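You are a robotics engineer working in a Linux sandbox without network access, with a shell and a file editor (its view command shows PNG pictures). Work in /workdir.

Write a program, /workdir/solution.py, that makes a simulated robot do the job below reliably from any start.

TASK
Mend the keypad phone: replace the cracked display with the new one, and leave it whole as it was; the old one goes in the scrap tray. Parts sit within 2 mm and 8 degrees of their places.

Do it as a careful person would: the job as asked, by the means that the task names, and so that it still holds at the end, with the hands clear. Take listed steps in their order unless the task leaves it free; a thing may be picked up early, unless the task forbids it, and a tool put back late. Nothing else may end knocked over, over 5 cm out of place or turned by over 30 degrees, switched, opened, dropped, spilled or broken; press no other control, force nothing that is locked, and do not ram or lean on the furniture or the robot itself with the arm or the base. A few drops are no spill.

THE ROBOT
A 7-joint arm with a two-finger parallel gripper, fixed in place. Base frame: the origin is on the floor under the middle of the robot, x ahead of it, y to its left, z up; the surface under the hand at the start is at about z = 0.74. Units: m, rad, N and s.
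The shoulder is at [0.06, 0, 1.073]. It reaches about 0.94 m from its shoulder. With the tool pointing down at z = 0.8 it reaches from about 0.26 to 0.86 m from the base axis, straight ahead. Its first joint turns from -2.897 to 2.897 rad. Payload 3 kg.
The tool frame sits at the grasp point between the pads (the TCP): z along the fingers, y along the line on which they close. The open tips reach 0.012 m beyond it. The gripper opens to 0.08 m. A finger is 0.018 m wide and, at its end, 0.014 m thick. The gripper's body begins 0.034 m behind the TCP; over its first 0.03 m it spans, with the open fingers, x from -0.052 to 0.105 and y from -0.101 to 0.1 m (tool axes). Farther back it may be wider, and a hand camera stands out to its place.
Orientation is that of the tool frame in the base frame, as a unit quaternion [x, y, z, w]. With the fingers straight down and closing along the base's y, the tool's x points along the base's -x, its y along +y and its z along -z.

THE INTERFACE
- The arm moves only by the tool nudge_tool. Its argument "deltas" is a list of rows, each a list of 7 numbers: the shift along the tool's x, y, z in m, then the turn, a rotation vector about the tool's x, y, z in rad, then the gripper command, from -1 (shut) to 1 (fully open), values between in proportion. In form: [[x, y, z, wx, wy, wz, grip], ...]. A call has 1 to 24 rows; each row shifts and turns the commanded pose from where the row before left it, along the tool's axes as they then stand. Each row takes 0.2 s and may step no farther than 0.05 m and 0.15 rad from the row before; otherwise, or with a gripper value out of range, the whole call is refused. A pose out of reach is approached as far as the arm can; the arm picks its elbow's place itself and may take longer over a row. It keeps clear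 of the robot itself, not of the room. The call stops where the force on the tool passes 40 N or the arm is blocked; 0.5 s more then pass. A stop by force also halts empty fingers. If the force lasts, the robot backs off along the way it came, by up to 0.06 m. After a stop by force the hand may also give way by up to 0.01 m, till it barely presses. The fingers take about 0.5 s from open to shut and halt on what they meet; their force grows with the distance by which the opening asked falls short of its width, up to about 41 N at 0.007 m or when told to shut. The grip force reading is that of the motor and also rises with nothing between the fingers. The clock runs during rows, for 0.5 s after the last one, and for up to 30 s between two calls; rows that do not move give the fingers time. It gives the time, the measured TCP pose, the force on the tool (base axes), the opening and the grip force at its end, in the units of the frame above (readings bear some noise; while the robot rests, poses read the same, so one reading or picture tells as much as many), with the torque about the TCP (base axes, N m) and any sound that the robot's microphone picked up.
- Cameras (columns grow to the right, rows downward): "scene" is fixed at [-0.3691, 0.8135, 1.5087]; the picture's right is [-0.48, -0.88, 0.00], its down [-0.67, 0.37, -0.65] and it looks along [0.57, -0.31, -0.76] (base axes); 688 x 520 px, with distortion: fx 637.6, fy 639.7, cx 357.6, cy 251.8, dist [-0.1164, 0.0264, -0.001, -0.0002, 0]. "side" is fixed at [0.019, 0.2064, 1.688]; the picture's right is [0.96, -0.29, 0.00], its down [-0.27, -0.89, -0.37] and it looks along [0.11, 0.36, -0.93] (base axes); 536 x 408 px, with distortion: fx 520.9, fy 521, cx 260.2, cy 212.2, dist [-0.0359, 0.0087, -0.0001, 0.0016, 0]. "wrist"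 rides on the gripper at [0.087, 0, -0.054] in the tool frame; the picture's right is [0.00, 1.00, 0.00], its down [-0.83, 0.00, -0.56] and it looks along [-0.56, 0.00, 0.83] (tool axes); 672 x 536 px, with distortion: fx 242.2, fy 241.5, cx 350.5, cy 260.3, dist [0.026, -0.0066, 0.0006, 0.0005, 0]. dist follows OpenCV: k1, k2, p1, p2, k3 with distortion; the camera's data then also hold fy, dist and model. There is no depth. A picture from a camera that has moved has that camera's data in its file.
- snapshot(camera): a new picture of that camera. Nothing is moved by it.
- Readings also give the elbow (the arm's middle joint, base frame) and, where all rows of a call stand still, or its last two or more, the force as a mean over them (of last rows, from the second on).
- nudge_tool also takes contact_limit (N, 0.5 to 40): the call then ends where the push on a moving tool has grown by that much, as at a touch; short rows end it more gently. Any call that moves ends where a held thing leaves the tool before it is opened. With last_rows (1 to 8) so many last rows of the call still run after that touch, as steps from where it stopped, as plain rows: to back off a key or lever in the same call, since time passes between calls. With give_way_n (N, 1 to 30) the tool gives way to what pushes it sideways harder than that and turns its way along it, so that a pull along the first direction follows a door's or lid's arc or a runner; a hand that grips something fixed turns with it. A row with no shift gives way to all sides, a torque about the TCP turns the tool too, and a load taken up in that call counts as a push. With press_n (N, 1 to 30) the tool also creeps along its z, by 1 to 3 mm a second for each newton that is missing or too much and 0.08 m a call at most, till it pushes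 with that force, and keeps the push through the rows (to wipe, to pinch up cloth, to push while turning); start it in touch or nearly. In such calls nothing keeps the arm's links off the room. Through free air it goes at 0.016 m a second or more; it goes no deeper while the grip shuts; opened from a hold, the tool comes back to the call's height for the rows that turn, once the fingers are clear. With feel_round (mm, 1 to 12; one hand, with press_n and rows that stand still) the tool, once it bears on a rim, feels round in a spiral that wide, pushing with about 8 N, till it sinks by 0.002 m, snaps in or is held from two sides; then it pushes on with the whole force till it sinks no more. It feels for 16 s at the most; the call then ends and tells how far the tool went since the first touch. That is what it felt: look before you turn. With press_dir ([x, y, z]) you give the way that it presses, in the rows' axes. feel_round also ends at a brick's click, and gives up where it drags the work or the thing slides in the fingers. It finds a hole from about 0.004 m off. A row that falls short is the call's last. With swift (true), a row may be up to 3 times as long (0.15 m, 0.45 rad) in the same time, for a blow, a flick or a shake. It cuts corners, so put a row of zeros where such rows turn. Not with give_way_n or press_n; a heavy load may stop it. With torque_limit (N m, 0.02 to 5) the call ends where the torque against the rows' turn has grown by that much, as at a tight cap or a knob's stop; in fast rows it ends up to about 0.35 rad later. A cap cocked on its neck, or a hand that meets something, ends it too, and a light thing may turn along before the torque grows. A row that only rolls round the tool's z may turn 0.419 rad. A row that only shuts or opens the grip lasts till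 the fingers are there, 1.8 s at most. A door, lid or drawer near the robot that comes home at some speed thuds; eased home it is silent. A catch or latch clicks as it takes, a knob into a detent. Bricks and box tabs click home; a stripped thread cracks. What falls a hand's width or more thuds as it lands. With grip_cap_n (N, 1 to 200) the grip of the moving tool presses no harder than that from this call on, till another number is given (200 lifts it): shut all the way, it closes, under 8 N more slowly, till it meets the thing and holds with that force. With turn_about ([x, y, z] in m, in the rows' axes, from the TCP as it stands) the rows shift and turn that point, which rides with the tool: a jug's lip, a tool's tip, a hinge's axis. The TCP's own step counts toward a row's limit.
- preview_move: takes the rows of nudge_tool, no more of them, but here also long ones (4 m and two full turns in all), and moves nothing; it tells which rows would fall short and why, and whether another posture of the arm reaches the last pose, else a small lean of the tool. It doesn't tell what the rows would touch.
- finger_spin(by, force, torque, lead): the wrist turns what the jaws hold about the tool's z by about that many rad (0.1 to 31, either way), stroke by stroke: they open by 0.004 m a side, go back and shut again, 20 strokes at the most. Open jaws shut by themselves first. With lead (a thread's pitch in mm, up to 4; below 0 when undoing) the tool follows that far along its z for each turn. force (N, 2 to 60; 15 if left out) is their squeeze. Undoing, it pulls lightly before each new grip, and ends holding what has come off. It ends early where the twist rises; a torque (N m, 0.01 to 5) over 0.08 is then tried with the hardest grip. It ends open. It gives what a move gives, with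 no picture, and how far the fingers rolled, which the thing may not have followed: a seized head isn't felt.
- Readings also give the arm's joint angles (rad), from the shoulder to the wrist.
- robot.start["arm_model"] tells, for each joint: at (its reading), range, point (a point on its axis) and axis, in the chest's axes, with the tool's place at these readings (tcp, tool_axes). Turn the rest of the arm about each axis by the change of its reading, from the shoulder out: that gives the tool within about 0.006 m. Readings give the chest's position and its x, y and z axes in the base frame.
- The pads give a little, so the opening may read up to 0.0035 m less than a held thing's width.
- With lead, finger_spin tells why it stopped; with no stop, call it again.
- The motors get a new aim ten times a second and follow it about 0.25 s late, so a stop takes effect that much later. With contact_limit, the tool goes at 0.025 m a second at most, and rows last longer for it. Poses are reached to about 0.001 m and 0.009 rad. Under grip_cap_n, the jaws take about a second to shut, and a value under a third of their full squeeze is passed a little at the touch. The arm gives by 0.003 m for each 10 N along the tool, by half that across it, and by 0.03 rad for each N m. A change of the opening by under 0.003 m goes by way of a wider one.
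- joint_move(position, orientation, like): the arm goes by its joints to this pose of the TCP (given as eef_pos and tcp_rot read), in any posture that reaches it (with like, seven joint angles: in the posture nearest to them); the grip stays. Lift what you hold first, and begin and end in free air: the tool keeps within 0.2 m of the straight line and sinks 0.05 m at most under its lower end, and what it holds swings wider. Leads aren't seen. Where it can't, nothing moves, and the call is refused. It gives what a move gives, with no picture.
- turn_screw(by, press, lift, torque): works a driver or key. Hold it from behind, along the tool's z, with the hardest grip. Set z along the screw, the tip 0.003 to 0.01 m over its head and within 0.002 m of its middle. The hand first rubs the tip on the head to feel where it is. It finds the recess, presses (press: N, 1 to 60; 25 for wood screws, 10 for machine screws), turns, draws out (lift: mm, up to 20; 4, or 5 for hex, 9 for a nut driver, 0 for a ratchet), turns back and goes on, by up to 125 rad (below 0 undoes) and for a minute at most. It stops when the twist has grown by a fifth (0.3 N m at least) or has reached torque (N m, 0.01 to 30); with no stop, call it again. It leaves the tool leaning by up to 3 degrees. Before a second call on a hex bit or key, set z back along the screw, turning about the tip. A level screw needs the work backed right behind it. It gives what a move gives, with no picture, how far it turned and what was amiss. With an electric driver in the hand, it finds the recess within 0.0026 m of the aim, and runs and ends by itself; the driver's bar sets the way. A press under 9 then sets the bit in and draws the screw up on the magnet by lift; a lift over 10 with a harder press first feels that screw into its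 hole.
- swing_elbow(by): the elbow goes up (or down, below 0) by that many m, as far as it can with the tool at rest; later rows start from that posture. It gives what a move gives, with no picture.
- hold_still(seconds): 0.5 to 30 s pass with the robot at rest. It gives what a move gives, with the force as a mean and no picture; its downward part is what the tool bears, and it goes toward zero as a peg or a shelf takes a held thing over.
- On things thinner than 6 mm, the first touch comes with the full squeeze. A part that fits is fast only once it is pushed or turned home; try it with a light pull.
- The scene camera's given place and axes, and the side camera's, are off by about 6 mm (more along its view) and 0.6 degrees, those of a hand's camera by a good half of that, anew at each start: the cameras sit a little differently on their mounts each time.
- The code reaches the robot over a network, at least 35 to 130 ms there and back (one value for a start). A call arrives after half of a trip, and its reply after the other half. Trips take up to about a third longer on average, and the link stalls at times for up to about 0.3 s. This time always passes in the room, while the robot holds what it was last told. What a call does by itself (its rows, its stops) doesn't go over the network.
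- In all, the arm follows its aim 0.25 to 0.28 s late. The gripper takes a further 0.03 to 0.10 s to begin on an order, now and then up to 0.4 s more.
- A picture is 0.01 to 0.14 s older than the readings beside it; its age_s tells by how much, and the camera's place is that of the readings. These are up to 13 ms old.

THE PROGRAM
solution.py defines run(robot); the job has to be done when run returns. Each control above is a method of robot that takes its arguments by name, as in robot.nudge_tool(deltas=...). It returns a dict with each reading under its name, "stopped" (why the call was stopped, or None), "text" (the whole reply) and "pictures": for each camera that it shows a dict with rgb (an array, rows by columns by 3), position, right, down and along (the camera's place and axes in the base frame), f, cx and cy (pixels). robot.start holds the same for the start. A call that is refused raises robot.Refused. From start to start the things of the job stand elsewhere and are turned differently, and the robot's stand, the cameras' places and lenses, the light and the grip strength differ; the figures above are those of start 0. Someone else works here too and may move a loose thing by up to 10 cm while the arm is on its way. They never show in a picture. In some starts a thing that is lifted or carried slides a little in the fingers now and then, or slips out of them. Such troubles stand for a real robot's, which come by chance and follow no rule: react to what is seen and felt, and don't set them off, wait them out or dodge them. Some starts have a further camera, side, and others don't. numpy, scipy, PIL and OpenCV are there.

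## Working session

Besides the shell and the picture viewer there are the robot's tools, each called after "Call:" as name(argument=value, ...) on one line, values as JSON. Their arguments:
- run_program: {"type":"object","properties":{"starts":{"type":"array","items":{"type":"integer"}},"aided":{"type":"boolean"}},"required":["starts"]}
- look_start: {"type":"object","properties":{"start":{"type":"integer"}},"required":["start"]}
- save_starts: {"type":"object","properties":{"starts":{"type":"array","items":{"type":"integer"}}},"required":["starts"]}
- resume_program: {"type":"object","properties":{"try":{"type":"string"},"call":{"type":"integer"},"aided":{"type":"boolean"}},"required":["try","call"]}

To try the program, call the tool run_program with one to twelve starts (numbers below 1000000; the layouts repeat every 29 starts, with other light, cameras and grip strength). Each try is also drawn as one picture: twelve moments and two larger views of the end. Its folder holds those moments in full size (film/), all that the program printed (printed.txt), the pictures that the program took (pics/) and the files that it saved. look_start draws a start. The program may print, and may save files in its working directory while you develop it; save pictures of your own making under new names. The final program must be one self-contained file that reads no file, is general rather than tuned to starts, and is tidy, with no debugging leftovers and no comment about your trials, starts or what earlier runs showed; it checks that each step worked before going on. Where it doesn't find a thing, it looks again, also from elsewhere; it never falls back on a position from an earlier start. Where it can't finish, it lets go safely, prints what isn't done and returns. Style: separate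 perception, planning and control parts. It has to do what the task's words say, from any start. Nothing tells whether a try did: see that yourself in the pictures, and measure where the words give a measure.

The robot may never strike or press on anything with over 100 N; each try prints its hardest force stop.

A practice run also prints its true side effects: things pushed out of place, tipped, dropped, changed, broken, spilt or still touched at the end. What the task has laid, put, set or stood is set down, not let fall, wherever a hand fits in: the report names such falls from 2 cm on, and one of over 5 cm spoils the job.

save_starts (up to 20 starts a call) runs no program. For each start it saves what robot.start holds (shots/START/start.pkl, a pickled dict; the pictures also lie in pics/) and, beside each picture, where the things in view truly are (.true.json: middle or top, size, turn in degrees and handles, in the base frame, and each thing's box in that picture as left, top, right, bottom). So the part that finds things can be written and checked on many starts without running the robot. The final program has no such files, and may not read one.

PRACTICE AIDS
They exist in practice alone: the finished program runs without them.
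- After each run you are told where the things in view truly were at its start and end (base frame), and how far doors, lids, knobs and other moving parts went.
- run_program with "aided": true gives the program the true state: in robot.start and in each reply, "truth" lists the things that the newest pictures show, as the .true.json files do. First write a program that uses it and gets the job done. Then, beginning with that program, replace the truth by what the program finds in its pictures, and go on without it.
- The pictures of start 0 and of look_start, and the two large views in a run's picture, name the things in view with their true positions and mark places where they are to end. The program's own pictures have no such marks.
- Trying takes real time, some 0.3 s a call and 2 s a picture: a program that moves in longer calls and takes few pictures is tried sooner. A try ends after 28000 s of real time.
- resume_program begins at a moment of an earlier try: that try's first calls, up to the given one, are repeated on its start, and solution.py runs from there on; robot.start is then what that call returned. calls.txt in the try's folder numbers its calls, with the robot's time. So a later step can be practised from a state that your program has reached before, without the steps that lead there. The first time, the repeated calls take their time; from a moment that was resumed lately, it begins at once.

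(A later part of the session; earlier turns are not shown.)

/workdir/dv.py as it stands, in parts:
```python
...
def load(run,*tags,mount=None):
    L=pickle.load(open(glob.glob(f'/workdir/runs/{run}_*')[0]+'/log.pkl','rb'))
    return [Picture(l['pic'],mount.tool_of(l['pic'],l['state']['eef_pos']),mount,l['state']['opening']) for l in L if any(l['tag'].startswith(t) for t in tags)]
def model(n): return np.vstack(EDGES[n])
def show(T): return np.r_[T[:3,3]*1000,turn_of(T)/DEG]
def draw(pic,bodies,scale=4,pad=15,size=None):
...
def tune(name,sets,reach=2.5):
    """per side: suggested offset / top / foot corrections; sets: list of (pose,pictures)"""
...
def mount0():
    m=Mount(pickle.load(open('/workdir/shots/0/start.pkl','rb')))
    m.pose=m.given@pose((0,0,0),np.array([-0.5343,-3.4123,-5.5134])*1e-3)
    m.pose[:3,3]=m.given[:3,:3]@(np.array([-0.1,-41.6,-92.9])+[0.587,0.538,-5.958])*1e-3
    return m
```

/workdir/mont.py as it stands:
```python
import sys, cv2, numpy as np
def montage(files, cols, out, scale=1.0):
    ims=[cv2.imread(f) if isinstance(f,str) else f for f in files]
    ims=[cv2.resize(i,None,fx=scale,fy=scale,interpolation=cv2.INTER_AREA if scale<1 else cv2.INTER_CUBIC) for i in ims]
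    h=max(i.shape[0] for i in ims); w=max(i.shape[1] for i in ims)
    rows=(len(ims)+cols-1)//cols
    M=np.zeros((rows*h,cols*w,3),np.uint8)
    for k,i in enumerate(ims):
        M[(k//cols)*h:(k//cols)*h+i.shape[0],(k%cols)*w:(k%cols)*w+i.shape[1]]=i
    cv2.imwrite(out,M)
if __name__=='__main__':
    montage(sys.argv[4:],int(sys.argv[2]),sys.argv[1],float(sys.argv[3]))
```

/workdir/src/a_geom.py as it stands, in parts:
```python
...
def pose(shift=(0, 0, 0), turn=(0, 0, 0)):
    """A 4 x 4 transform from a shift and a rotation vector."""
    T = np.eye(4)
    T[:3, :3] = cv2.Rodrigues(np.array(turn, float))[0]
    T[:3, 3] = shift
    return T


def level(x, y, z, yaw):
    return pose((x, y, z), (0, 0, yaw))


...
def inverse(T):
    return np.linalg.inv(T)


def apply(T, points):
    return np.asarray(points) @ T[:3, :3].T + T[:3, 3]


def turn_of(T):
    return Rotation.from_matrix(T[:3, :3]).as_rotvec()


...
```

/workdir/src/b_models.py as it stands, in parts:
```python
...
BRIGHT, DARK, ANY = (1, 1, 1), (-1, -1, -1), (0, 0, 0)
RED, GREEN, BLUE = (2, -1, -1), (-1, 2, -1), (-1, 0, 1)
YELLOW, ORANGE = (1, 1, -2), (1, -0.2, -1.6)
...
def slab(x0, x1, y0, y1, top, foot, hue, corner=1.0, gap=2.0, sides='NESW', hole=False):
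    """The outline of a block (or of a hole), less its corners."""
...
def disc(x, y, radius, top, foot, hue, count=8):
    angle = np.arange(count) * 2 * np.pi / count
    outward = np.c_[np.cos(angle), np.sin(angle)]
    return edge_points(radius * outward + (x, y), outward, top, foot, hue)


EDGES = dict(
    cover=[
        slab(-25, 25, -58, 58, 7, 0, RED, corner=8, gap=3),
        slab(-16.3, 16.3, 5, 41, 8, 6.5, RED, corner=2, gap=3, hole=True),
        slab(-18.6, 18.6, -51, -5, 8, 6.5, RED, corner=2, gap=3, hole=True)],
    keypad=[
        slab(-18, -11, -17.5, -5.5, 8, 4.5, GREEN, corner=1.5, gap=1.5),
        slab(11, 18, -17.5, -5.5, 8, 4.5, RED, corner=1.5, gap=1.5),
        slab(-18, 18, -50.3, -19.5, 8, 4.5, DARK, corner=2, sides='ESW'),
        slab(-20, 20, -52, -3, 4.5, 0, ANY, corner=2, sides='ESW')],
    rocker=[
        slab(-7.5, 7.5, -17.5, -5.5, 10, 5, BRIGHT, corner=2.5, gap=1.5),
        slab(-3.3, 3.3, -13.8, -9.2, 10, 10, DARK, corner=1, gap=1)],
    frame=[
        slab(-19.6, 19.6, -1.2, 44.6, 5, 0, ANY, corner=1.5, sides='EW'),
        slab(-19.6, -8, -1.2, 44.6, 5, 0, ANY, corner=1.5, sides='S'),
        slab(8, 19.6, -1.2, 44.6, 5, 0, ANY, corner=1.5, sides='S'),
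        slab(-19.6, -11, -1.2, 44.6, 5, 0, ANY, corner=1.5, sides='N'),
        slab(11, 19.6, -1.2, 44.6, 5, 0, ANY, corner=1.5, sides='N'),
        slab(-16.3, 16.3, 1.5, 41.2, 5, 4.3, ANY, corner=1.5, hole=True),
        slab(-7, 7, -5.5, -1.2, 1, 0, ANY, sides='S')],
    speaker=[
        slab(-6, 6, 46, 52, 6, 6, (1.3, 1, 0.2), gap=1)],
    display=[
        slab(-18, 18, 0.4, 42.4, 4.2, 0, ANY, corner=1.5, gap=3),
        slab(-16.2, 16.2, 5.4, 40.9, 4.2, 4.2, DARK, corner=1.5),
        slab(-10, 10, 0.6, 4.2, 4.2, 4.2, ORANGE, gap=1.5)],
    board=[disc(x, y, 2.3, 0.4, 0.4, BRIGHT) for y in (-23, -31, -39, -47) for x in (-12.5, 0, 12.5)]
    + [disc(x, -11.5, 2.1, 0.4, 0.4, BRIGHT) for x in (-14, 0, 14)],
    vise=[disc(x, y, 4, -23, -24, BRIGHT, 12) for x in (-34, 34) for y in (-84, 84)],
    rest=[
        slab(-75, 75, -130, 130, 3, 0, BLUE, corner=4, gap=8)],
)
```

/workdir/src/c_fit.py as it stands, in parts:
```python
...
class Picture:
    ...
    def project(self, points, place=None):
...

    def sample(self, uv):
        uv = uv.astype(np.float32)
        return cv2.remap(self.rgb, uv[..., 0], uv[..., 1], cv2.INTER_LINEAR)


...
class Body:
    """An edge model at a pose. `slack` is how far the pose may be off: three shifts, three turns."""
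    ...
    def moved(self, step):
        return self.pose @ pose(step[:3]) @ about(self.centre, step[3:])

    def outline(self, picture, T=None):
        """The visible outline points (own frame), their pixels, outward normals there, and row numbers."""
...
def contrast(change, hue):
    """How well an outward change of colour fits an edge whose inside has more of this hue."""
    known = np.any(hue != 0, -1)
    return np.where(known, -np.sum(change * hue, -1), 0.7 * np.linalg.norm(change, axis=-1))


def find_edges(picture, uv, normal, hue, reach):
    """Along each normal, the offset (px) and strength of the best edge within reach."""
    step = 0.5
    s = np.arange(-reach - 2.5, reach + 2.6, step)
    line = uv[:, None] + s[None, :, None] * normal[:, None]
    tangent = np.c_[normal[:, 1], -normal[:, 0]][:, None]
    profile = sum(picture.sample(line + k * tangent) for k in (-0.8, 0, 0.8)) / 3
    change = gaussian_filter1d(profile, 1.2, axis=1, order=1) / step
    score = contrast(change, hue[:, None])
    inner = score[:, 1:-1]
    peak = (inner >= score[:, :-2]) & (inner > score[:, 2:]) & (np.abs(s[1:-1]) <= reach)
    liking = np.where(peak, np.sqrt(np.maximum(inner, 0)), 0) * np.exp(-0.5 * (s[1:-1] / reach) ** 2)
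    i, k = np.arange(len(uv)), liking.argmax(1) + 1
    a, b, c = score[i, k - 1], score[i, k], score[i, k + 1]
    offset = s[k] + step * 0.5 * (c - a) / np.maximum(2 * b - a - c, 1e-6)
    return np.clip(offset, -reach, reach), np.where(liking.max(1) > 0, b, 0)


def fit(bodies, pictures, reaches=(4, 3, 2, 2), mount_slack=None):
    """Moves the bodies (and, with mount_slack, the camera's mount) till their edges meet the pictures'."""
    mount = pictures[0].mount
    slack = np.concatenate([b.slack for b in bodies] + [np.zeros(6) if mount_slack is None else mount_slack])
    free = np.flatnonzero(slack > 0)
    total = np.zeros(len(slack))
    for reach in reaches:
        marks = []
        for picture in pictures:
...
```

```bash
cd /workdir; python - <<'E'
import re
s=open('src/b_models.py').read()
i=s.index('EDGES = dict(')
s=s[:i]+'''EDGES = dict(
    cover=[
        slab(-25, 25, -58, 58, 7.3, 1, RED, corner=8, gap=3),
        slab(-16.4, 16.4, 4.6, 41.4, 8, 7.4, RED, corner=2, gap=3, hole=True),
        slab(-18.7, 18.7, -51.2, -4.9, 8, 7.4, RED, corner=2, gap=3, hole=True)],
    keypad=[
        slab(-17.8, -11.1, -17.3, -5.8, 8.4, 5.2, GREEN, corner=1.5, gap=1.5),
        slab(11.1, 17.8, -17.3, -5.8, 8.4, 5.2, RED, corner=1.5, gap=1.5),
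        slab(-17.8, 17.8, -50.2, -19.5, 8.4, 5.2, DARK, corner=2, sides='ESW'),
        slab(-20, 20, -51.6, -3, 5, 0.4, ANY, corner=2, sides='ESW')],
    rocker=[
        slab(-7.3, 7.3, -17.3, -5.8, 10.1, 10.1, BRIGHT, corner=2.5, gap=1.5),
        slab(-3.3, 3.3, -13.8, -9.2, 10.1, 10.1, DARK, corner=1, gap=1)],
    frame=[
        slab(-19.7, 19.7, -1.2, 44.7, 5.2, 5.2, ANY, corner=1.5, sides='ESW'),
        slab(-19.7, -11, -1.2, 44.7, 5.2, 5.2, ANY, corner=1.5, sides='N'),
        slab(11, 19.7, -1.2, 44.7, 5.2, 5.2, ANY, corner=1.5, sides='N'),
        slab(-16.3, 16.3, 1.5, 41.2, 5.2, 5.2, ANY, corner=1.5, hole=True),
        slab(-7, 7, -5.2, -1.2, 1, 0.3, ANY, sides='S')],
    speaker=[
        slab(-5.7, 5.7, 46.8, 52.1, 6.4, 6.4, (1.3, 1, 0.2), gap=1)],
    display=[
        slab(-18, 18, 0.5, 42.5, 4.2, 0.3, ANY, corner=1.5, gap=3),
        slab(-16.3, 16.3, 5.4, 41, 4.2, 4.2, DARK, corner=1.5),
        slab(-9.9, 9.9, 1.1, 4.1, 4.2, 4.2, ORANGE, gap=1.5)],
    board=[disc(x, y, 2.25, 0.2, 0.2, BRIGHT) for y in (-23, -31, -39, -47) for x in (-12.5, 0, 12.5)]
    + [disc(x, -11.5, 2, 0.2, 0.2, BRIGHT) for x in (-14, 0, 14)],
    vise=[disc(x, y, 3.7, -22.5, -23, BRIGHT, 12) for x in (-34, 34) for y in (-84, 84)],
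    rest=[
        slab(-75, 75, -130, 130, 3, 0, BLUE, corner=4, gap=8)],
)
'''
open('src/b_models.py','w').write(s)
E
python - <<'E'
from dv import *
m=mount0()
bare=load('011','bare',mount=m); nof=load('010','no frame',mount=m); nok=load('010','no keypad',mount=m)
opn=load('009','open',mount=m); clo=load('008','[0.12',mount=m); mat=load('008','[-0.035',mount=m)
b=Body(model('board'),level(0.12,0.5993,0.7704,0),[.005]*3+[0,0,.05])
fit([b],bare+nof+nok); print(show(b.pose),b.match,b.seen)
T=b.pose
for E in EDGES['vise']:
    v=Body(E,T,[.005]*3+[0,0,0]); fit([v],bare+nof+nok+opn+clo,reaches=(5,4,3,2,2)); print(show(inverse(T)@v.pose),v.match)
r=Body(model('rest'),level(0.12-.155,0.5993-.015,0.74,0),[.005,.005,0,0,0,.05]); fit([r],mat+clo); print(show(inverse(T)@r.pose),r.match)
tune('rest',[(r.pose,mat+clo)])
tune('display',[(T,nof)])
tune('frame',[(T,nok)])
tune('speaker',[(T,nok+opn)])
tune('keypad',[(T,opn)])
tune('rocker',[(T,opn+clo)])
tune('cover',[(T,clo)])
B=lambda *n:[Body(model(k),T,np.zeros(6)) for k in n]
montage([draw(nok[i],B('frame','speaker'),size=600) for i in (0,2,4)]+[draw(opn[i],B('keypad','rocker'),size=600) for i in (0,2,4)],3,'v/a.png')
E
```

```text
[120.17 599.36 770.04   0.     0.    -0.07] 0.9829861111111111 1.0
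[0.88 1.74 2.45 0.   0.   0.  ] 0.575503355704698
[ 0.89 -1.39  2.04  0.    0.    0.  ] 0.8915094339622641
[-0.72  2.26  2.15  0.    0.    0.  ] 0.6304347826086957
[-0.92 -1.38  2.21  0.    0.    0.  ] 0.9166666666666666
[-155.22  -14.73  -30.04    0.      0.     -0.02] 0.5033497096918267
rest 0 N d,top,foot [-0.48  1.44  0.  ] n back/front 392 0 inl 1.00 0.00 str 16 0
rest 0 S d,top,foot [-0.09  1.35  0.09] n back/front 343 19 inl 0.91 0.00 str 15 14
rest 0 E d,top,foot [-0.07  1.79  3.89] n back/front 358 479 inl 0.98 0.84 str 13 15
rest 0 W d,top,foot [-0.78  1.68  0.69] n back/front 554 94 inl 0.96 0.78 str 16 16
display 0 N d,top,foot [0.09 0.31 0.  ] n back/front 96 0 inl 0.84 0.00 str 60 0
display 0 S d,top,foot [0.04 0.06 0.34] n back/front 36 60 inl 0.94 0.73 str 56 44
display 0 E d,top,foot [ 0.07  0.2  -0.21] n back/front 70 42 inl 1.00 0.52 str 61 48
display 0 W d,top,foot [ 0.05 -0.08  0.29] n back/front 70 42 inl 1.00 0.67 str 61 52
display 1 N d,top,foot [-0.02 -0.05  0.  ] n back/front 128 0 inl 0.85 0.00 str 79 0
display 1 S d,top,foot [-0.06  0.06  0.  ] n back/front 128 0 inl 0.81 0.00 str 85 0
display 1 E d,top,foot [ 0.09 -0.24  0.  ] n back/front 136 0 inl 1.00 0.00 str 81 0
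display 1 W d,top,foot [-0.06 -0.18  0.  ] n back/front 136 0 inl 1.00 0.00 str 92 0
display 2 N d,top,foot [0.   0.14 0.  ] n back/front 104 0 inl 0.87 0.00 str 33 0
display 2 S d,top,foot [-0.06 -0.28  0.  ] n back/front 104 0 inl 0.78 0.00 str 20 0
display 2 E d,top,foot [ 0.06 -0.09  0.  ] n back/front 16 0 inl 1.00 0.00 str 32 0
display 2 W d,top,foot [-0.12 -0.06  0.  ] n back/front 16 0 inl 1.00 0.00 str 35 0
frame 0 S d,top,foot [-0.2  -0.12  0.  ] n back/front 152 0 inl 0.84 0.00 str 43 0
frame 0 E d,top,foot [0.25 0.22 0.  ] n back/front 176 0 inl 0.99 0.00 str 45 0
frame 0 W d,top,foot [0.11 0.2  0.  ] n back/front 176 0 inl 0.88 0.00 str 44 0
frame 1 N d,top,foot [-0.12 -0.07  0.  ] n back/front 32 0 inl 1.00 0.00 str 46 0
frame 2 N d,top,foot [-0.07 -0.04  0.  ] n back/front 32 0 inl 1.00 0.00 str 46 0
frame 3 N d,top,foot [ 0.07 -0.31  0.  ] n back/front 128 0 inl 0.77 0.00 str 22 0
frame 3 S d,top,foot [-0.1  -0.24  0.  ] n back/front 128 0 inl 0.77 0.00 str 37 0
frame 3 E d,top,foot [0.   0.07 0.  ] n back/front 152 0 inl 0.88 0.00 str 42 0
frame 3 W d,top,foot [-0.07 -0.07  0.  ] n back/front 152 0 inl 0.84 0.00 str 39 0
frame 4 S d,top,foot [-0.12  0.01  0.09] n back/front 7 49 inl 1.00 0.71 str 26 36
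speaker 0 N d,top,foot [0.01 0.18 0.  ] n back/front 227 0 inl 0.89 0.00 str 49 0
speaker 0 S d,top,foot [-0.03 -0.18  0.  ] n back/front 239 0 inl 0.91 0.00 str 56 0
speaker 0 E d,top,foot [0.01 0.12 0.  ] n back/front 92 0 inl 0.92 0.00 str 51 0
speaker 0 W d,top,foot [-0.05  0.01  0.  ] n back/front 93 0 inl 0.94 0.00 str 51 0
keypad 0 N d,top,foot [-0.13  0.15  0.12] n back/front 33 15 inl 0.82 0.53 str 10 8
keypad 0 S d,top,foot [-0.11  0.42  0.31] n back/front 21 27 inl 0.86 0.41 str 10 9
keypad 0 E d,top,foot [ 0.05 -0.03  0.62] n back/front 42 70 inl 0.95 0.47 str 11 7
keypad 0 W d,top,foot [-0.05  0.01  0.69] n back/front 70 42 inl 0.80 1.00 str 9 10
keypad 1 N d,top,foot [-0.01 -0.21  0.18] n back/front 33 15 inl 0.88 0.60 str 19 19
keypad 1 S d,top,foot [-0.13  0.43  0.29] n back/front 21 27 inl 0.86 0.41 str 20 17
keypad 1 E d,top,foot [ 0.12 -0.08  0.72] n back/front 70 42 inl 0.90 0.83 str 25 15
keypad 1 W d,top,foot [0.04 0.43 1.64] n back/front 42 70 inl 0.76 0.41 str 18 21
keypad 2 S d,top,foot [-0.01  0.06  0.21] n back/front 221 51 inl 0.31 0.80 str 15 47
keypad 2 E d,top,foot [ 0.1  -0.3   0.22] n back/front 140 84 inl 0.70 0.75 str 35 25
keypad 2 W d,top,foot [0.01 0.02 0.11] n back/front 140 84 inl 0.59 0.86 str 42 59
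keypad 3 S d,top,foot [-0.05  0.58  0.26] n back/front 247 57 inl 0.50 0.91 str 27 31
keypad 3 E d,top,foot [0.02 0.46 0.24] n back/front 230 138 inl 0.80 0.66 str 32 22
keypad 3 W d,top,foot [-0.11  0.92 -0.48] n back/front 230 138 inl 0.66 0.88 str 31 34
rocker 0 N d,top,foot [ 0.09 -0.25  0.  ] n back/front 203 0 inl 0.78 0.00 str 51 0
rocker 0 S d,top,foot [ 0.31 -0.65  0.  ] n back/front 203 0 inl 0.92 0.00 str 67 0
rocker 0 E d,top,foot [ 0.16 -0.21  0.  ] n back/front 145 0 inl 0.83 0.00 str 59 0
rocker 0 W d,top,foot [ 0.14 -0.62  0.  ] n back/front 145 0 inl 0.86 0.00 str 57 0
rocker 1 N d,top,foot [-0.04 -0.15  0.  ] n back/front 174 0 inl 0.95 0.00 str 58 0
rocker 1 S d,top,foot [ 0.06 -0.08  0.  ] n back/front 174 0 inl 0.97 0.00 str 59 0
rocker 1 E d,top,foot [ 0.04 -0.2   0.  ] n back/front 116 0 inl 0.97 0.00 str 55 0
rocker 1 W d,top,foot [-0.08 -0.25  0.  ] n back/front 116 0 inl 0.92 0.00 str 59 0
cover 0 N d,top,foot [0.37 0.14 0.  ] n back/front 156 0 inl 1.00 0.00 str 19 0
cover 0 S d,top,foot [-0.1  -0.19  1.22] n back/front 84 72 inl 1.00 0.83 str 21 18
cover 0 E d,top,foot [0.14 0.01 0.23] n back/front 272 170 inl 1.00 0.93 str 20 15
cover 0 W d,top,foot [-0.05 -0.25  1.23] n back/front 272 170 inl 1.00 0.88 str 24 18
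cover 1 N d,top,foot [-0.    0.02  0.  ] n back/front 143 0 inl 0.99 0.00 str 19 0
cover 1 S d,top,foot [-0.07  0.    0.06] n back/front 0 143 inl 0.00 1.00 str 0 18
cover 1 E d,top,foot [ 0.15 -0.17  0.25] n back/front 60 96 inl 1.00 0.97 str 18 17
cover 1 W d,top,foot [-0.03 -0.12  0.12] n back/front 60 96 inl 0.98 1.00 str 18 17
cover 2 N d,top,foot [0.15 0.01 0.59] n back/front 72 84 inl 0.96 0.93 str 20 19
cover 2 S d,top,foot [-0.12  0.    0.56] n back/front 0 156 inl 0.00 0.62 str 0 19
cover 2 E d,top,foot [ 0.2  -0.02  0.5 ] n back/front 75 120 inl 1.00 0.99 str 20 22
cover 2 W d,top,foot [-0.08  0.14  0.39] n back/front 75 120 inl 0.69 0.72 str 15 18
```

View /workdir/v/a.png

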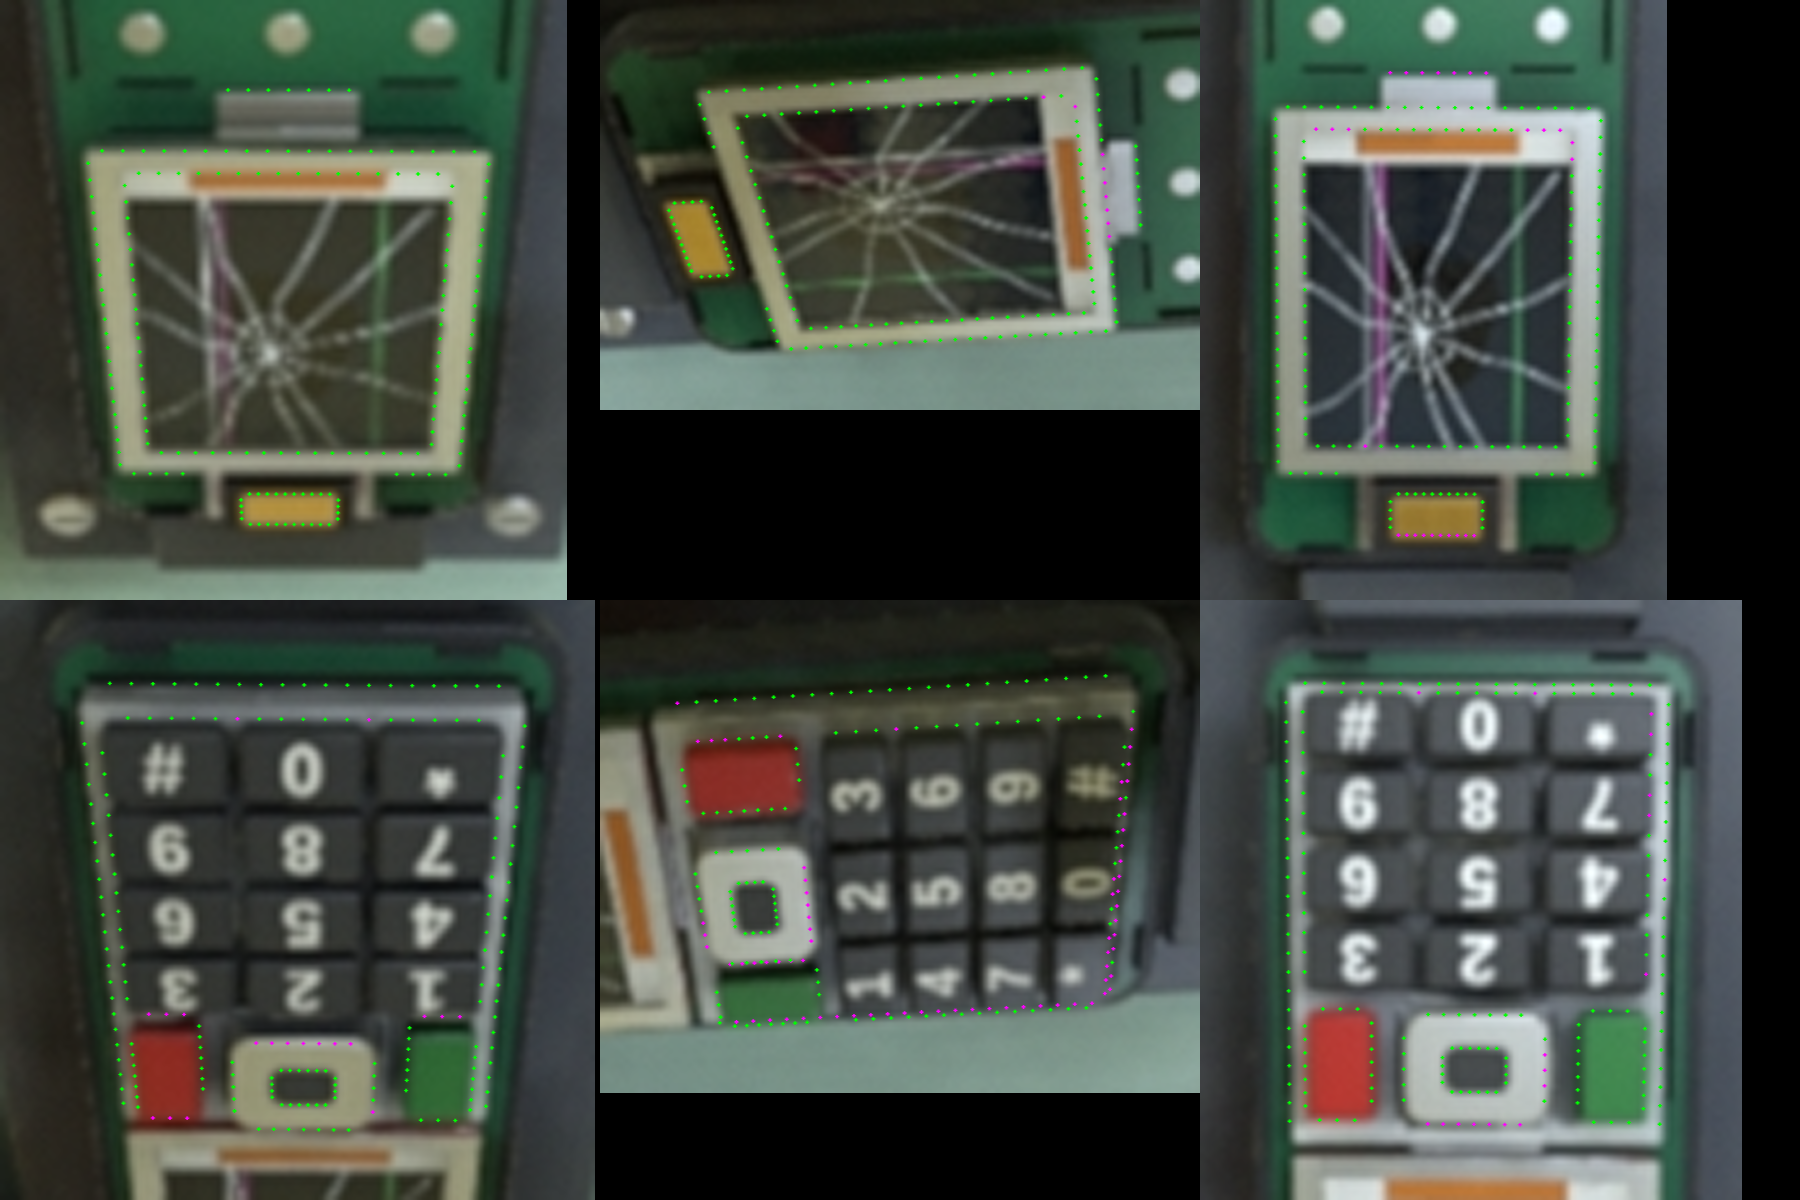

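```bash
cd /workdir; python - <<'E'
s=open('src/b_models.py').read()
s=s.replace("disc(x, y, 3.7, -22.5, -23, BRIGHT, 12) for x in (-34, 34) for y in (-84, 84)","disc(x, y, 3.8, -21, -22, BRIGHT, 12) for x in (-33, 33) for y in (-83, 83)")
s=s.replace("slab(-75, 75, -130, 130, 3, 0, BLUE","slab(-75, 75, -130, 130, 4, 4, BLUE")
s=s.replace("slab(-25, 25, -58, 58, 7.3, 1, RED","slab(-25, 25, -58, 58, 7.3, 1.8, RED").replace("-4.9, 8, 7.4","-4.9, 8, 7.8")
s=s.replace("8.4, 5.2, GREEN","8.4, 6, GREEN").replace("8.4, 5.2, RED","8.4, 6, RED").replace("10.1, 10.1","9.9, 9.9").replace("slab(-7.3, 7.3, -17.3, -5.8","slab(-7.4, 7.4, -17.4, -5.7")
open('src/b_models.py','w').write(s)
E
python - <<'E'
from dv import *
m=mount0(); ref=m.pose.copy()
bare=load('011','bare',mount=m); nof=load('010','no frame',mount=m); nok=load('010','no keypad',mount=m)
opn=load('009','open',mount=m); clo=load('008','[0.12',mount=m); mat=load('008','[-0.035',mount=m)
T=level(0.12017,0.59936,0.77004,-0.001)
for E in EDGES['vise']:
    v=Body(E,T,[.005]*3+[0,0,0]); fit([v],bare+nof+nok+opn+clo,reaches=(5,4,3,2,2)); print(show(inverse(T)@v.pose),v.match)
tune('vise',[(T,bare+nof+nok+opn+clo)])
r=Body(model('rest'),level(0.12-.155,0.5993-.015,0.74,0),[.005,.005,0,0,0,.05]); fit([r],mat+clo); print(show(inverse(T)@r.pose),r.match)
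tune('rest',[(r.pose,mat+clo)])
MS=[.005]*3+[.01]*3
for P in (bare,nof,nok,bare+nof+nok):
    m.pose=ref.copy(); b=Body(model('board'),T,[.005]*3+[0,0,.05]); fit([b],P,mount_slack=MS); print('dots',show(b.pose),b.match,show(m.pose)-show(ref))
for P in (clo,clo[:11],clo[:11:2],clo[1:11:2]):
    m.pose=m.given.copy(); b=Body(np.vstack([model('cover'),model('vise'),model('rocker')]),T,[.005]*3+[0,0,.05]); 
    r=Body(model('rest'),level(0.12-.155,0.5993-.015,0.74,0),[.005,.005,.005,0,0,.05])
    fit([b,r],P,reaches=(12,8,6,4,3,2,2),mount_slack=MS); print('closed',show(b.pose),b.match,show(r.pose),r.match,show(m.pose)-show(ref))
E
```

```text
[-0.19  0.65  1.69  0.    0.    0.  ] 0.453781512605042
[-0.05 -0.19  0.45  0.    0.    0.  ] 0.7767295597484277
[0.5  1.17 0.36 0.   0.   0.  ] 0.5183946488294314
[ 0.12 -0.3   0.69  0.    0.    0.  ] 0.8411949685534591
vise 0 O d,top,foot [ 0.07 -0.88  0.78] n back/front 305 289 inl 0.17 0.39 str 77 90
vise 1 O d,top,foot [-0.3   0.4   0.34] n back/front 325 311 inl 0.77 0.63 str 44 54
vise 2 O d,top,foot [-0.02 -0.77  0.47] n back/front 302 291 inl 0.19 0.35 str 51 70
vise 3 O d,top,foot [-0.23  0.5   0.6 ] n back/front 327 309 inl 0.80 0.72 str 43 46
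[-155.11  -14.84  -30.04    0.      0.      0.01] 0.9713390058217645
rest 0 N d,top,foot [-0.41  0.51  0.  ] n back/front 392 0 inl 1.00 0.00 str 16 0
rest 0 S d,top,foot [-0.18  0.31  0.  ] n back/front 362 0 inl 0.92 0.00 str 14 0
rest 0 E d,top,foot [-0.06  0.48  0.  ] n back/front 834 0 inl 0.99 0.00 str 14 0
rest 0 W d,top,foot [-0.48  0.44  0.  ] n back/front 645 0 inl 0.97 0.00 str 16 0
dots [120.19 599.33 769.73   0.     0.    -0.19] 1.0 [-0.35 -0.04  0.17  0.13  0.13  0.17]
dots [120.17 599.34 769.87   0.     0.    -0.2 ] 0.9864583333333333 [-0.27  0.07  0.11  0.09  0.05  0.17]
dots [120.2  599.35 769.68   0.     0.    -0.12] 0.9979166666666667 [-0.12 -0.25  0.49 -0.07  0.1   0.05]
dots [120.22 599.36 769.83   0.     0.    -0.09] 0.9881944444444445 [-0.38 -0.11  0.13  0.12  0.15  0.06]
closed [120.31 599.38 769.89   0.     0.    -0.11] 0.8999462076385153 [-35.22 584.85 739.86   0.     0.    -0.12] 0.996832101372756 [0.03 0.12 0.07 0.02 0.   0.09]
closed [120.28 599.39 770.07   0.     0.     0.  ] 0.9084551811824539 [-35.18 584.54 739.96   0.     0.    -0.02] 0.9987437185929648 [-0.05  0.09 -0.06  0.06  0.   -0.01]
closed [120.35 599.42 770.05   0.     0.    -0.02] 0.8863636363636364 [-35.11 584.62 740.07   0.     0.    -0.05] 0.9975062344139651 [-0.    0.11  0.03  0.04 -0.03  0.  ]
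closed [120.27 599.37 768.78   0.     0.    -0.22] 0.9349650349650349 [-35.28 585.18 738.38   0.     0.    -0.24] 1.0 [-0.58  0.31  1.23  0.04  0.01  0.2 ]
```

```bash
cd /workdir; python - <<'E'
from dv import *
m=mount0()
T=level(0.12017,0.59936,0.77004,-0.001)
GY=dict(display=21.5,frame=22,keypad=-27.5,cover=0)
ims=[]
def inhand(p,name,dz=14):
    # part in tool frame: tool x = -y, tool y = -x, z=-z
    H=np.array([[0,-1,0,GY[name]*MM],[-1,0,0,0],[0,0,-1,dz*MM],[0,0,0,1.]])
    b=Body(model(name),p.tool@H,[.0005,.003,.001,.03,.03,.02]); fit([b],[p],reaches=(5,4,3,2,2))
    D=inverse(p.tool@H)@b.pose; c=np.array([0,GY[name]*MM,0])
    W=inverse(T)@b.pose
    print(name,'in hand',(apply(D,c)-c)*1000,turn_of(D)/DEG,'m %.2f s %.2f'%(b.match,b.seen),'| vs seat',(apply(W,c)-c)*1000,turn_of(W)/DEG)
    ims.append(draw(p,[b],size=470))
P=load('013','',mount=m)
for i,n in ((3,'display'),(4,'display'),(6,'frame'),(7,'frame'),(9,'keypad'),(10,'keypad'),(12,'cover'),(13,'cover')): inhand(P[i],n)
for r,t,n in (('010','keypad gripped','keypad'),('010','keypad held','keypad'),('010','frame gripped','frame'),('010','frame held','frame'),('011','old gripped','display'),('011','old held','display'),('009','cover held','cover'),('011','new pressed','display')):
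    print(t,end=': '); inhand(load(r,t,mount=m)[0],n)
montage(ims[:12],4,'v/a.png')
E
```

```text
display in hand [-0.11  0.67  0.79] [0.26 0.92 0.64] m 0.95 s 0.89 | vs seat [  77.15 -155.71   37.85] [-0.14  1.    9.18]
display in hand [-0.08  0.58  0.82] [0.25 0.56 0.42] m 0.98 s 0.89 | vs seat [0.27 0.26 0.48] [-0.02  0.37  0.36]
frame in hand [-0.1  -0.66  0.31] [-0.97  0.62 -0.1 ] m 0.74 s 0.84 | vs seat [-196.63  -23.55   34.47] [-1.13  0.5   0.3 ]
frame in hand [-0.2   0.76  0.66] [-1.54 -0.1  -0.83] m 0.81 s 0.84 | vs seat [-0.07  1.08  2.12] [-1.63  0.23 -0.78]
keypad in hand [0.09 1.28 0.27] [-0.13 -1.47 -0.08] m 0.60 s 0.84 | vs seat [-193.48  104.02   35.02] [-0.19 -1.35 -0.17]
keypad in hand [0.07 1.39 0.33] [ 0.06 -1.16 -0.15] m 0.69 s 0.84 | vs seat [-0.16  0.69  0.58] [-0.12 -0.79 -0.11]
cover in hand [0.11 0.3  0.25] [ 0.32 -1.47 -0.1 ] m 0.80 s 0.93 | vs seat [-118.89   38.16   37.91] [ 0.07 -1.49 -0.01]
cover in hand [0.13 0.35 0.68] [ 0.26 -1.2  -0.07] m 0.94 s 0.93 | vs seat [-0.02  0.51  0.14] [ 0.37 -0.44  0.04]
keypad gripped: keypad in hand [-0.02  1.5   0.51] [-0.19  0.1  -0.11] m 0.73 s 0.99 | vs seat [ 0.09  0.44 -0.13] [-0.22  0.32 -0.21]
keypad held: keypad in hand [ 0.08  1.04 -0.39] [ 0.09 -0.32 -0.17] m 0.57 s 0.83 | vs seat [-1.02  0.33 35.37] [-0.11 -0.11 -0.2 ]
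frame gripped: frame in hand [-0.05 -0.21  0.77] [ 0.9  -0.06  0.1 ] m 0.86 s 0.83 | vs seat [-0.07  3.13  0.23] [0.5  0.06 0.04]
frame held: frame in hand [-0.05 -0.5   0.97] [0.73 0.05 0.12] m 0.71 s 0.84 | vs seat [ 1.52  2.35 37.53] [0.35 0.17 0.06]
old gripped: display in hand [-0.03  1.49  0.69] [ 0.01 -0.1   0.14] m 0.99 s 0.89 | vs seat [0.24 0.08 0.34] [-0.22 -0.34 -0.03]
old held: display in hand [-0.03  1.5   0.66] [ 0.09 -0.11  0.09] m 0.92 s 0.89 | vs seat [-0.66  0.18 33.91] [-0.14 -0.36 -0.06]
cover held: cover in hand [-0.04 -0.25  0.29] [ 0.41 -0.46 -0.21] m 0.91 s 0.93 | vs seat [-1.11  0.33 37.45] [ 0.15 -0.45 -0.01]
new pressed: display in hand [-0.08  0.21  1.43] [-0.15  0.12  0.  ] m 0.96 s 0.82 | vs seat [-2.21  1.76  1.29] [-0.12 -0.15  0.29]
```

View /workdir/v/a.png

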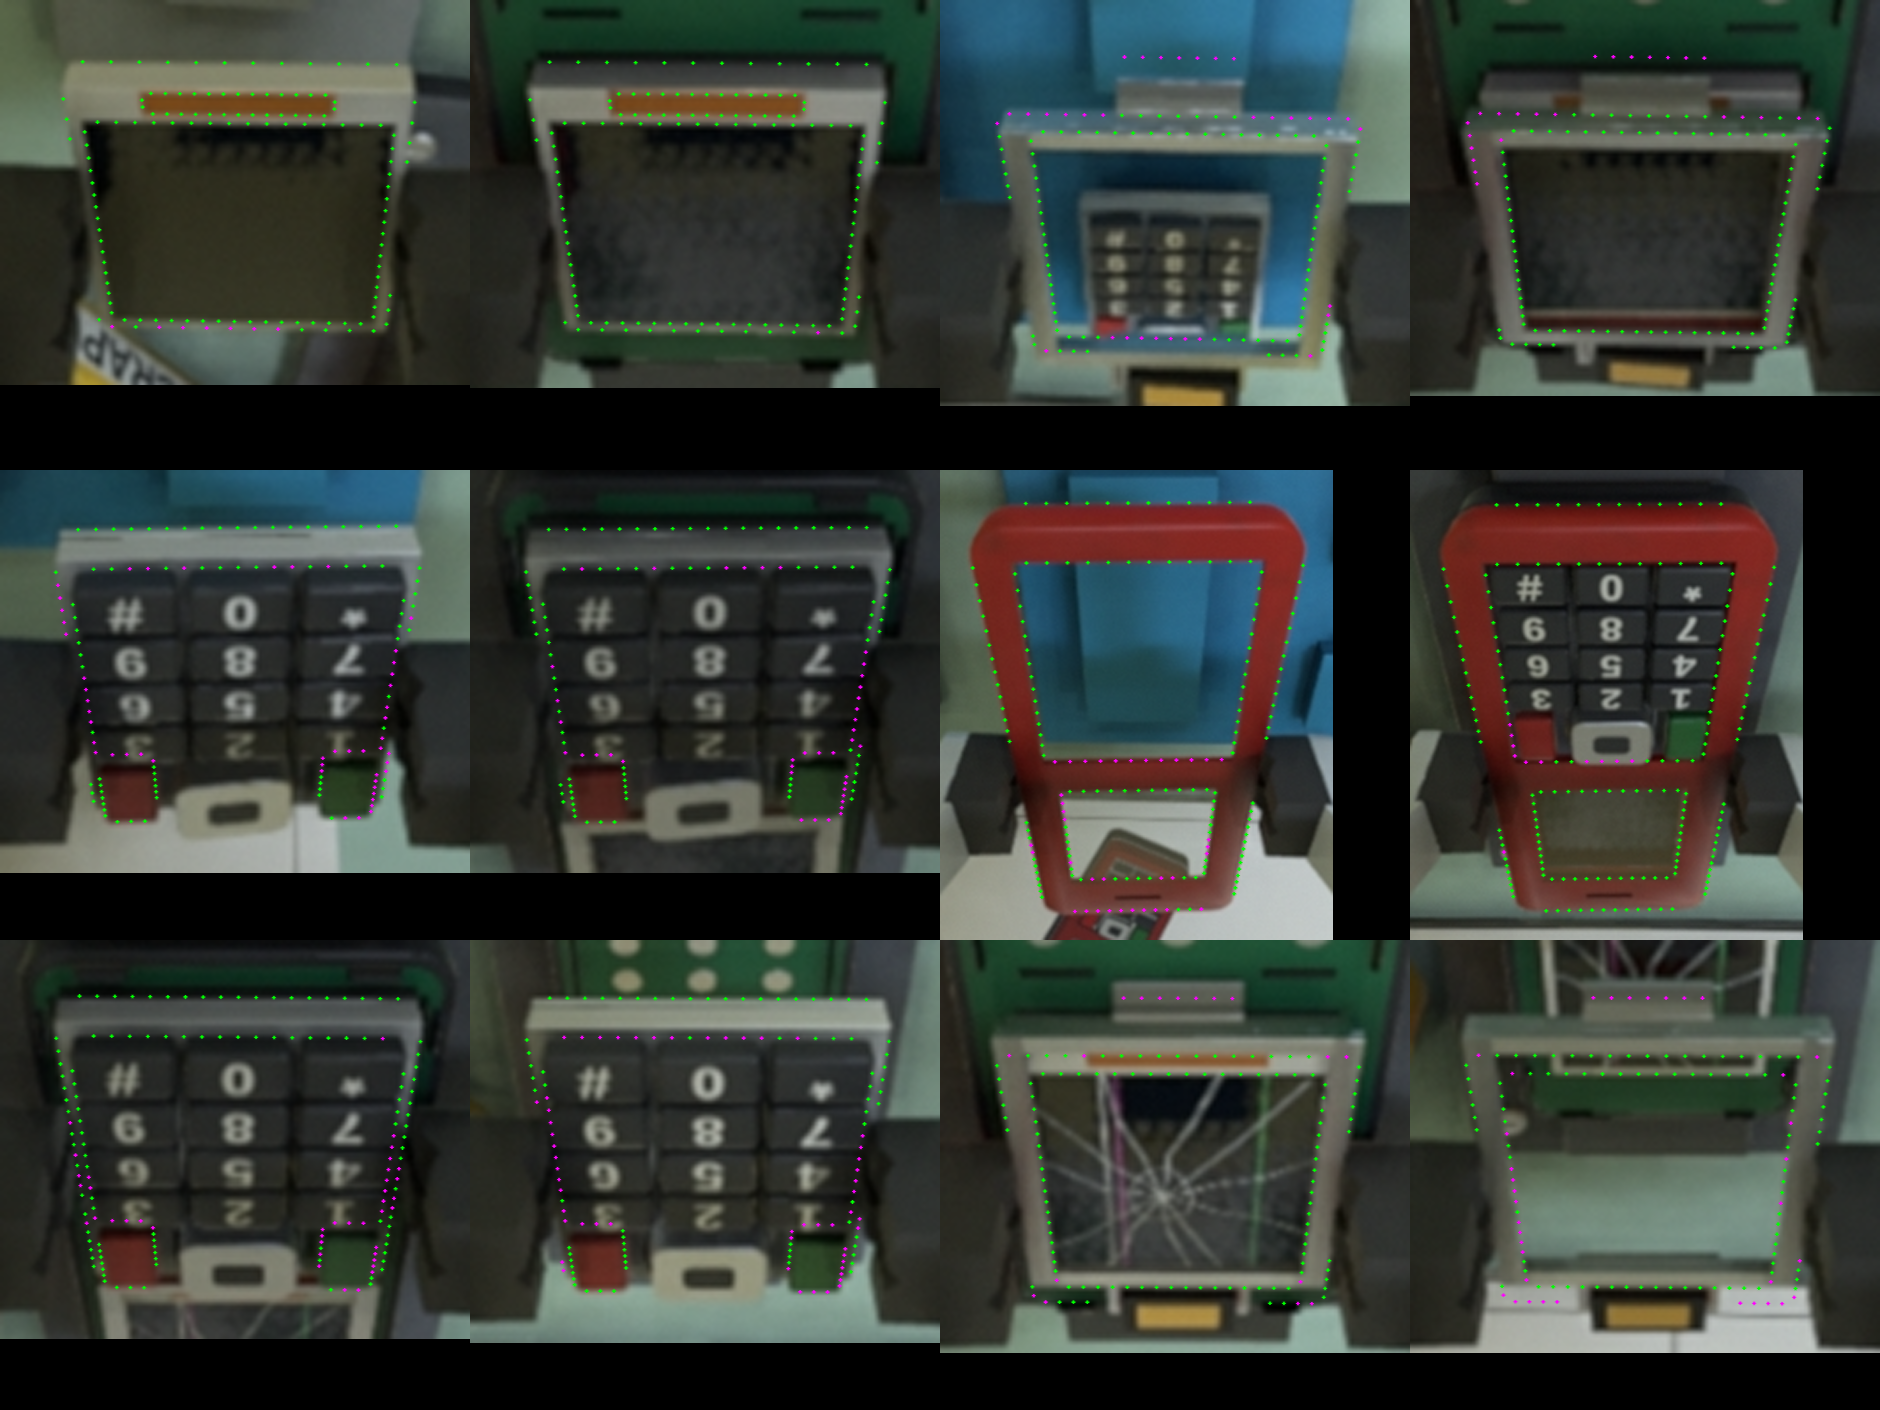

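```bash
cd /workdir; python - <<'E'
s=open('src/b_models.py').read()
s=s.replace("""        slab(-20, 20, -51.6, -3, 5, 0.4, ANY, corner=2, sides='ESW')],""","""        slab(-20, 20, -51.6, -3, 5.2, 0.5, ANY, corner=2, sides='ESW'),
        np.vstack([slab(x - 1, x + 1, y - 2.4, y + 2.7, 8.4, 8.4, BRIGHT, corner=0.2, gap=0.8, sides='NS')
                   for x, y in DIGITS])],""")
s=s.replace("EDGES = dict(","""DIGITS = [(0, -23), (12.5, -23), (0, -31), (12.5, -31), (0, -39), (12.5, -39), (0, -47), (-12.5, -23)]
EDGES = dict(""")
s=s.replace("""        slab(-7, 7, -5.2, -1.2, 1, 0.3, ANY, sides='S')],""","""        slab(-7, 7, -5.2, -1.2, 1, 0.3, ANY, sides='S', gap=1),
        slab(-19.7, -7, -1.2, 44.7, 5.2, 2, ANY, corner=1.5, sides='S'),
        slab(7, 19.7, -1.2, 44.7, 5.2, 2, ANY, corner=1.5, sides='S')],""")
s=s.replace("""    vise=[disc(x, y, 3.8, -21, -22, BRIGHT, 12) for x in (-33, 33) for y in (-83, 83)],
""","")
open('src/b_models.py','w').write(s)
s=open('src/c_fit.py').read()
s=s.replace("""def fit(bodies,""",'''def search(body, pictures, shifts, yaws=(0,), blur=1.0):
    """Moves the body by the shift and yaw at which most of its edges show."""
    shifts = np.asarray(shifts, float)
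    best = (-1, body.pose)
    slopes = [p.slopes(blur) for p in pictures]
    for yaw in yaws:
        T = body.moved((0, 0, 0, 0, 0, yaw))
        score = np.zeros(len(shifts))
        for picture, (du, dv) in zip(pictures, slopes):
            points, _, normal, rows = body.outline(picture, T)
            if len(rows):
                uv = picture.project(apply(T, points)[None] + (shifts @ body.pose[:3, :3].T)[:, None])
                change = sample(du, uv) * normal[:, :1] + sample(dv, uv) * normal[:, 1:]
                score += np.tanh(np.maximum(contrast(change, body.edges[rows, 6:]), 0) * blur / 15).sum(1)
        if score.max() > best[0]:
            best = (score.max(), pose(body.pose[:3, :3] @ shifts[score.argmax()]) @ T)
    body.pose = best[1]


def grid(x=0.0, y=0.0, z=0.0, step=0.5 * MM):
    """Shifts that cover plus and minus these ranges."""
    axes = [np.arange(-round(r / step), round(r / step) + 1) * step for r in (x, y, z)]
    return np.stack(np.meshgrid(*axes), -1).reshape(-1, 3)


def fit(bodies,''')
s=s.replace("""    def sample(self, uv):
        uv = uv.astype(np.float32)
        return cv2.remap(self.rgb, uv[..., 0], uv[..., 1], cv2.INTER_LINEAR)
""","""    def slopes(self, blur):
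        smooth = cv2.GaussianBlur(self.rgb, (0, 0), blur)
        return cv2.Sobel(smooth, -1, 1, 0) / 8, cv2.Sobel(smooth, -1, 0, 1) / 8


def sample(image, uv):
    uv = uv.astype(np.float32)
    return cv2.remap(image, uv[..., 0], uv[..., 1], cv2.INTER_LINEAR)
""").replace("picture.sample(line + k * tangent)","sample(picture.rgb, line + k * tangent)")
open('src/c_fit.py','w').write(s)
E
cat > t1.py <<'E'
from dv import *
import time
m=mount0()
T=level(0.12017,0.59936,0.77004,-0.001)
GY=dict(display=21.5,frame=22,keypad=-27.5,cover=0)
ims=[]
def inhand(p,name,dz=14):
    H=np.array([[0,-1,0,GY[name]*MM],[-1,0,0,0],[0,0,-1,dz*MM],[0,0,0,1.]])
    E=model(name) if name!='frame' else np.vstack([model('frame'),model('speaker')])
    b=Body(E,p.tool@H,[.0005,.003,.001,.03,.03,.02]); t=time.time()
    search(b,[p],grid(0,6*MM,1*MM),blur=0.7)
    fit([b],[p],reaches=(3,2,2))
    D=inverse(p.tool@H)@b.pose; c=np.array([0,GY[name]*MM,0])
    W=inverse(T)@b.pose
    print(name,'in hand',(apply(D,c)-c)*1000,turn_of(D)/DEG,'m %.2f s %.2f'%(b.match,b.seen),'| vs seat',(apply(W,c)-c)*1000,turn_of(W)/DEG,'%.2f'%(time.time()-t))
    ims.append(draw(p,[b],size=470))
P=load('013','',mount=m)
for i,n in ((6,'frame'),(7,'frame'),(9,'keypad'),(10,'keypad')): inhand(P[i],n)
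for r,t,n in (('010','keypad gripped','keypad'),('010','keypad held','keypad'),('010','frame gripped','frame'),('010','frame held','frame')):
    print(t,end=': '); inhand(load(r,t,mount=m)[0],n)
montage(ims[:12],4,'v/a.png')
nok=load('010','no keypad',mount=m);opn=load('009','open',mount=m)
tune('frame',[(T,nok+load('010','frame gripped',mount=m))])
tune('keypad',[(T,opn+load('010','keypad gripped',mount=m))])
E
python t1.py | grep -v 'keypad [01]\|frame [0-3]'
```

```text
frame in hand [-0.09  2.42  0.38] [-0.11  0.37 -0.1 ] m 0.87 s 0.88 | vs seat [-196.65  -20.47   34.53] [-0.26  0.25  0.3 ] 0.06
frame in hand [-0.16  3.75  0.6 ] [-0.75 -0.25 -0.83] m 0.70 s 0.88 | vs seat [-0.03  4.07  2.05] [-0.84  0.08 -0.78] 0.04
keypad in hand [-0.02  0.86  1.01] [ 0.49 -1.31  0.28] m 0.66 s 0.87 | vs seat [-193.59  103.59   35.77] [ 0.43 -1.19  0.19] 0.04
keypad in hand [0.07 1.49 0.45] [ 0.52 -1.58 -0.12] m 0.73 s 0.87 | vs seat [-0.16  0.78  0.71] [ 0.33 -1.21 -0.08] 0.04
keypad gripped: keypad in hand [-0.    1.7   0.49] [ 0.29 -0.44 -0.1 ] m 0.80 s 1.00 | vs seat [ 0.11  0.63 -0.15] [ 0.26 -0.23 -0.2 ] 0.04
keypad held: keypad in hand [ 0.14 -0.17  0.69] [-0.33  0.25  0.73] m 0.62 s 0.87 | vs seat [-0.95 -0.87 36.45] [-0.52  0.47  0.7 ] 0.03
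frame gripped: frame in hand [-0.04 -3.51  0.92] [ 0.13 -0.22  0.06] m 0.92 s 0.87 | vs seat [-0.07 -0.16  0.41] [-0.27 -0.1   0.  ] 0.03
frame held: frame in hand [-0.03 -3.45  0.81] [-0.02 -0.2   0.02] m 0.91 s 0.88 | vs seat [ 1.55 -0.59 37.4 ] [-0.4  -0.08 -0.04] 0.04
frame 4 S d,top,foot [-0.07  0.    0.64] n back/front 13 104 inl 1.00 0.82 str 26 35
frame 5 S d,top,foot [-0.42  0.   -0.11] n back/front 0 54 inl 0.00 0.48 str 0 45
frame 6 S d,top,foot [-0.51  0.   -0.22] n back/front 0 54 inl 0.00 0.50 str 0 43
keypad 2 S d,top,foot [-0.02  0.08  0.11] n back/front 221 68 inl 0.31 0.82 str 15 36
keypad 2 E d,top,foot [ 0.08 -0.3   0.2 ] n back/front 154 84 inl 0.70 0.73 str 33 25
keypad 2 W d,top,foot [-0.    0.03  0.05] n back/front 154 84 inl 0.57 0.86 str 39 58
keypad 3 S d,top,foot [-0.05  0.56  0.42] n back/front 247 76 inl 0.53 0.91 str 27 31
keypad 3 E d,top,foot [0.   0.28 0.12] n back/front 253 138 inl 0.79 0.65 str 31 22
keypad 3 W d,top,foot [-0.11  0.7  -0.61] n back/front 253 138 inl 0.62 0.87 str 29 34
keypad 4 N d,top,foot [-0.08  0.31  0.  ] n back/front 408 0 inl 0.76 0.00 str 81 0
keypad 4 S d,top,foot [0.09 0.25 0.  ] n back/front 408 0 inl 0.69 0.00 str 80 0
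```

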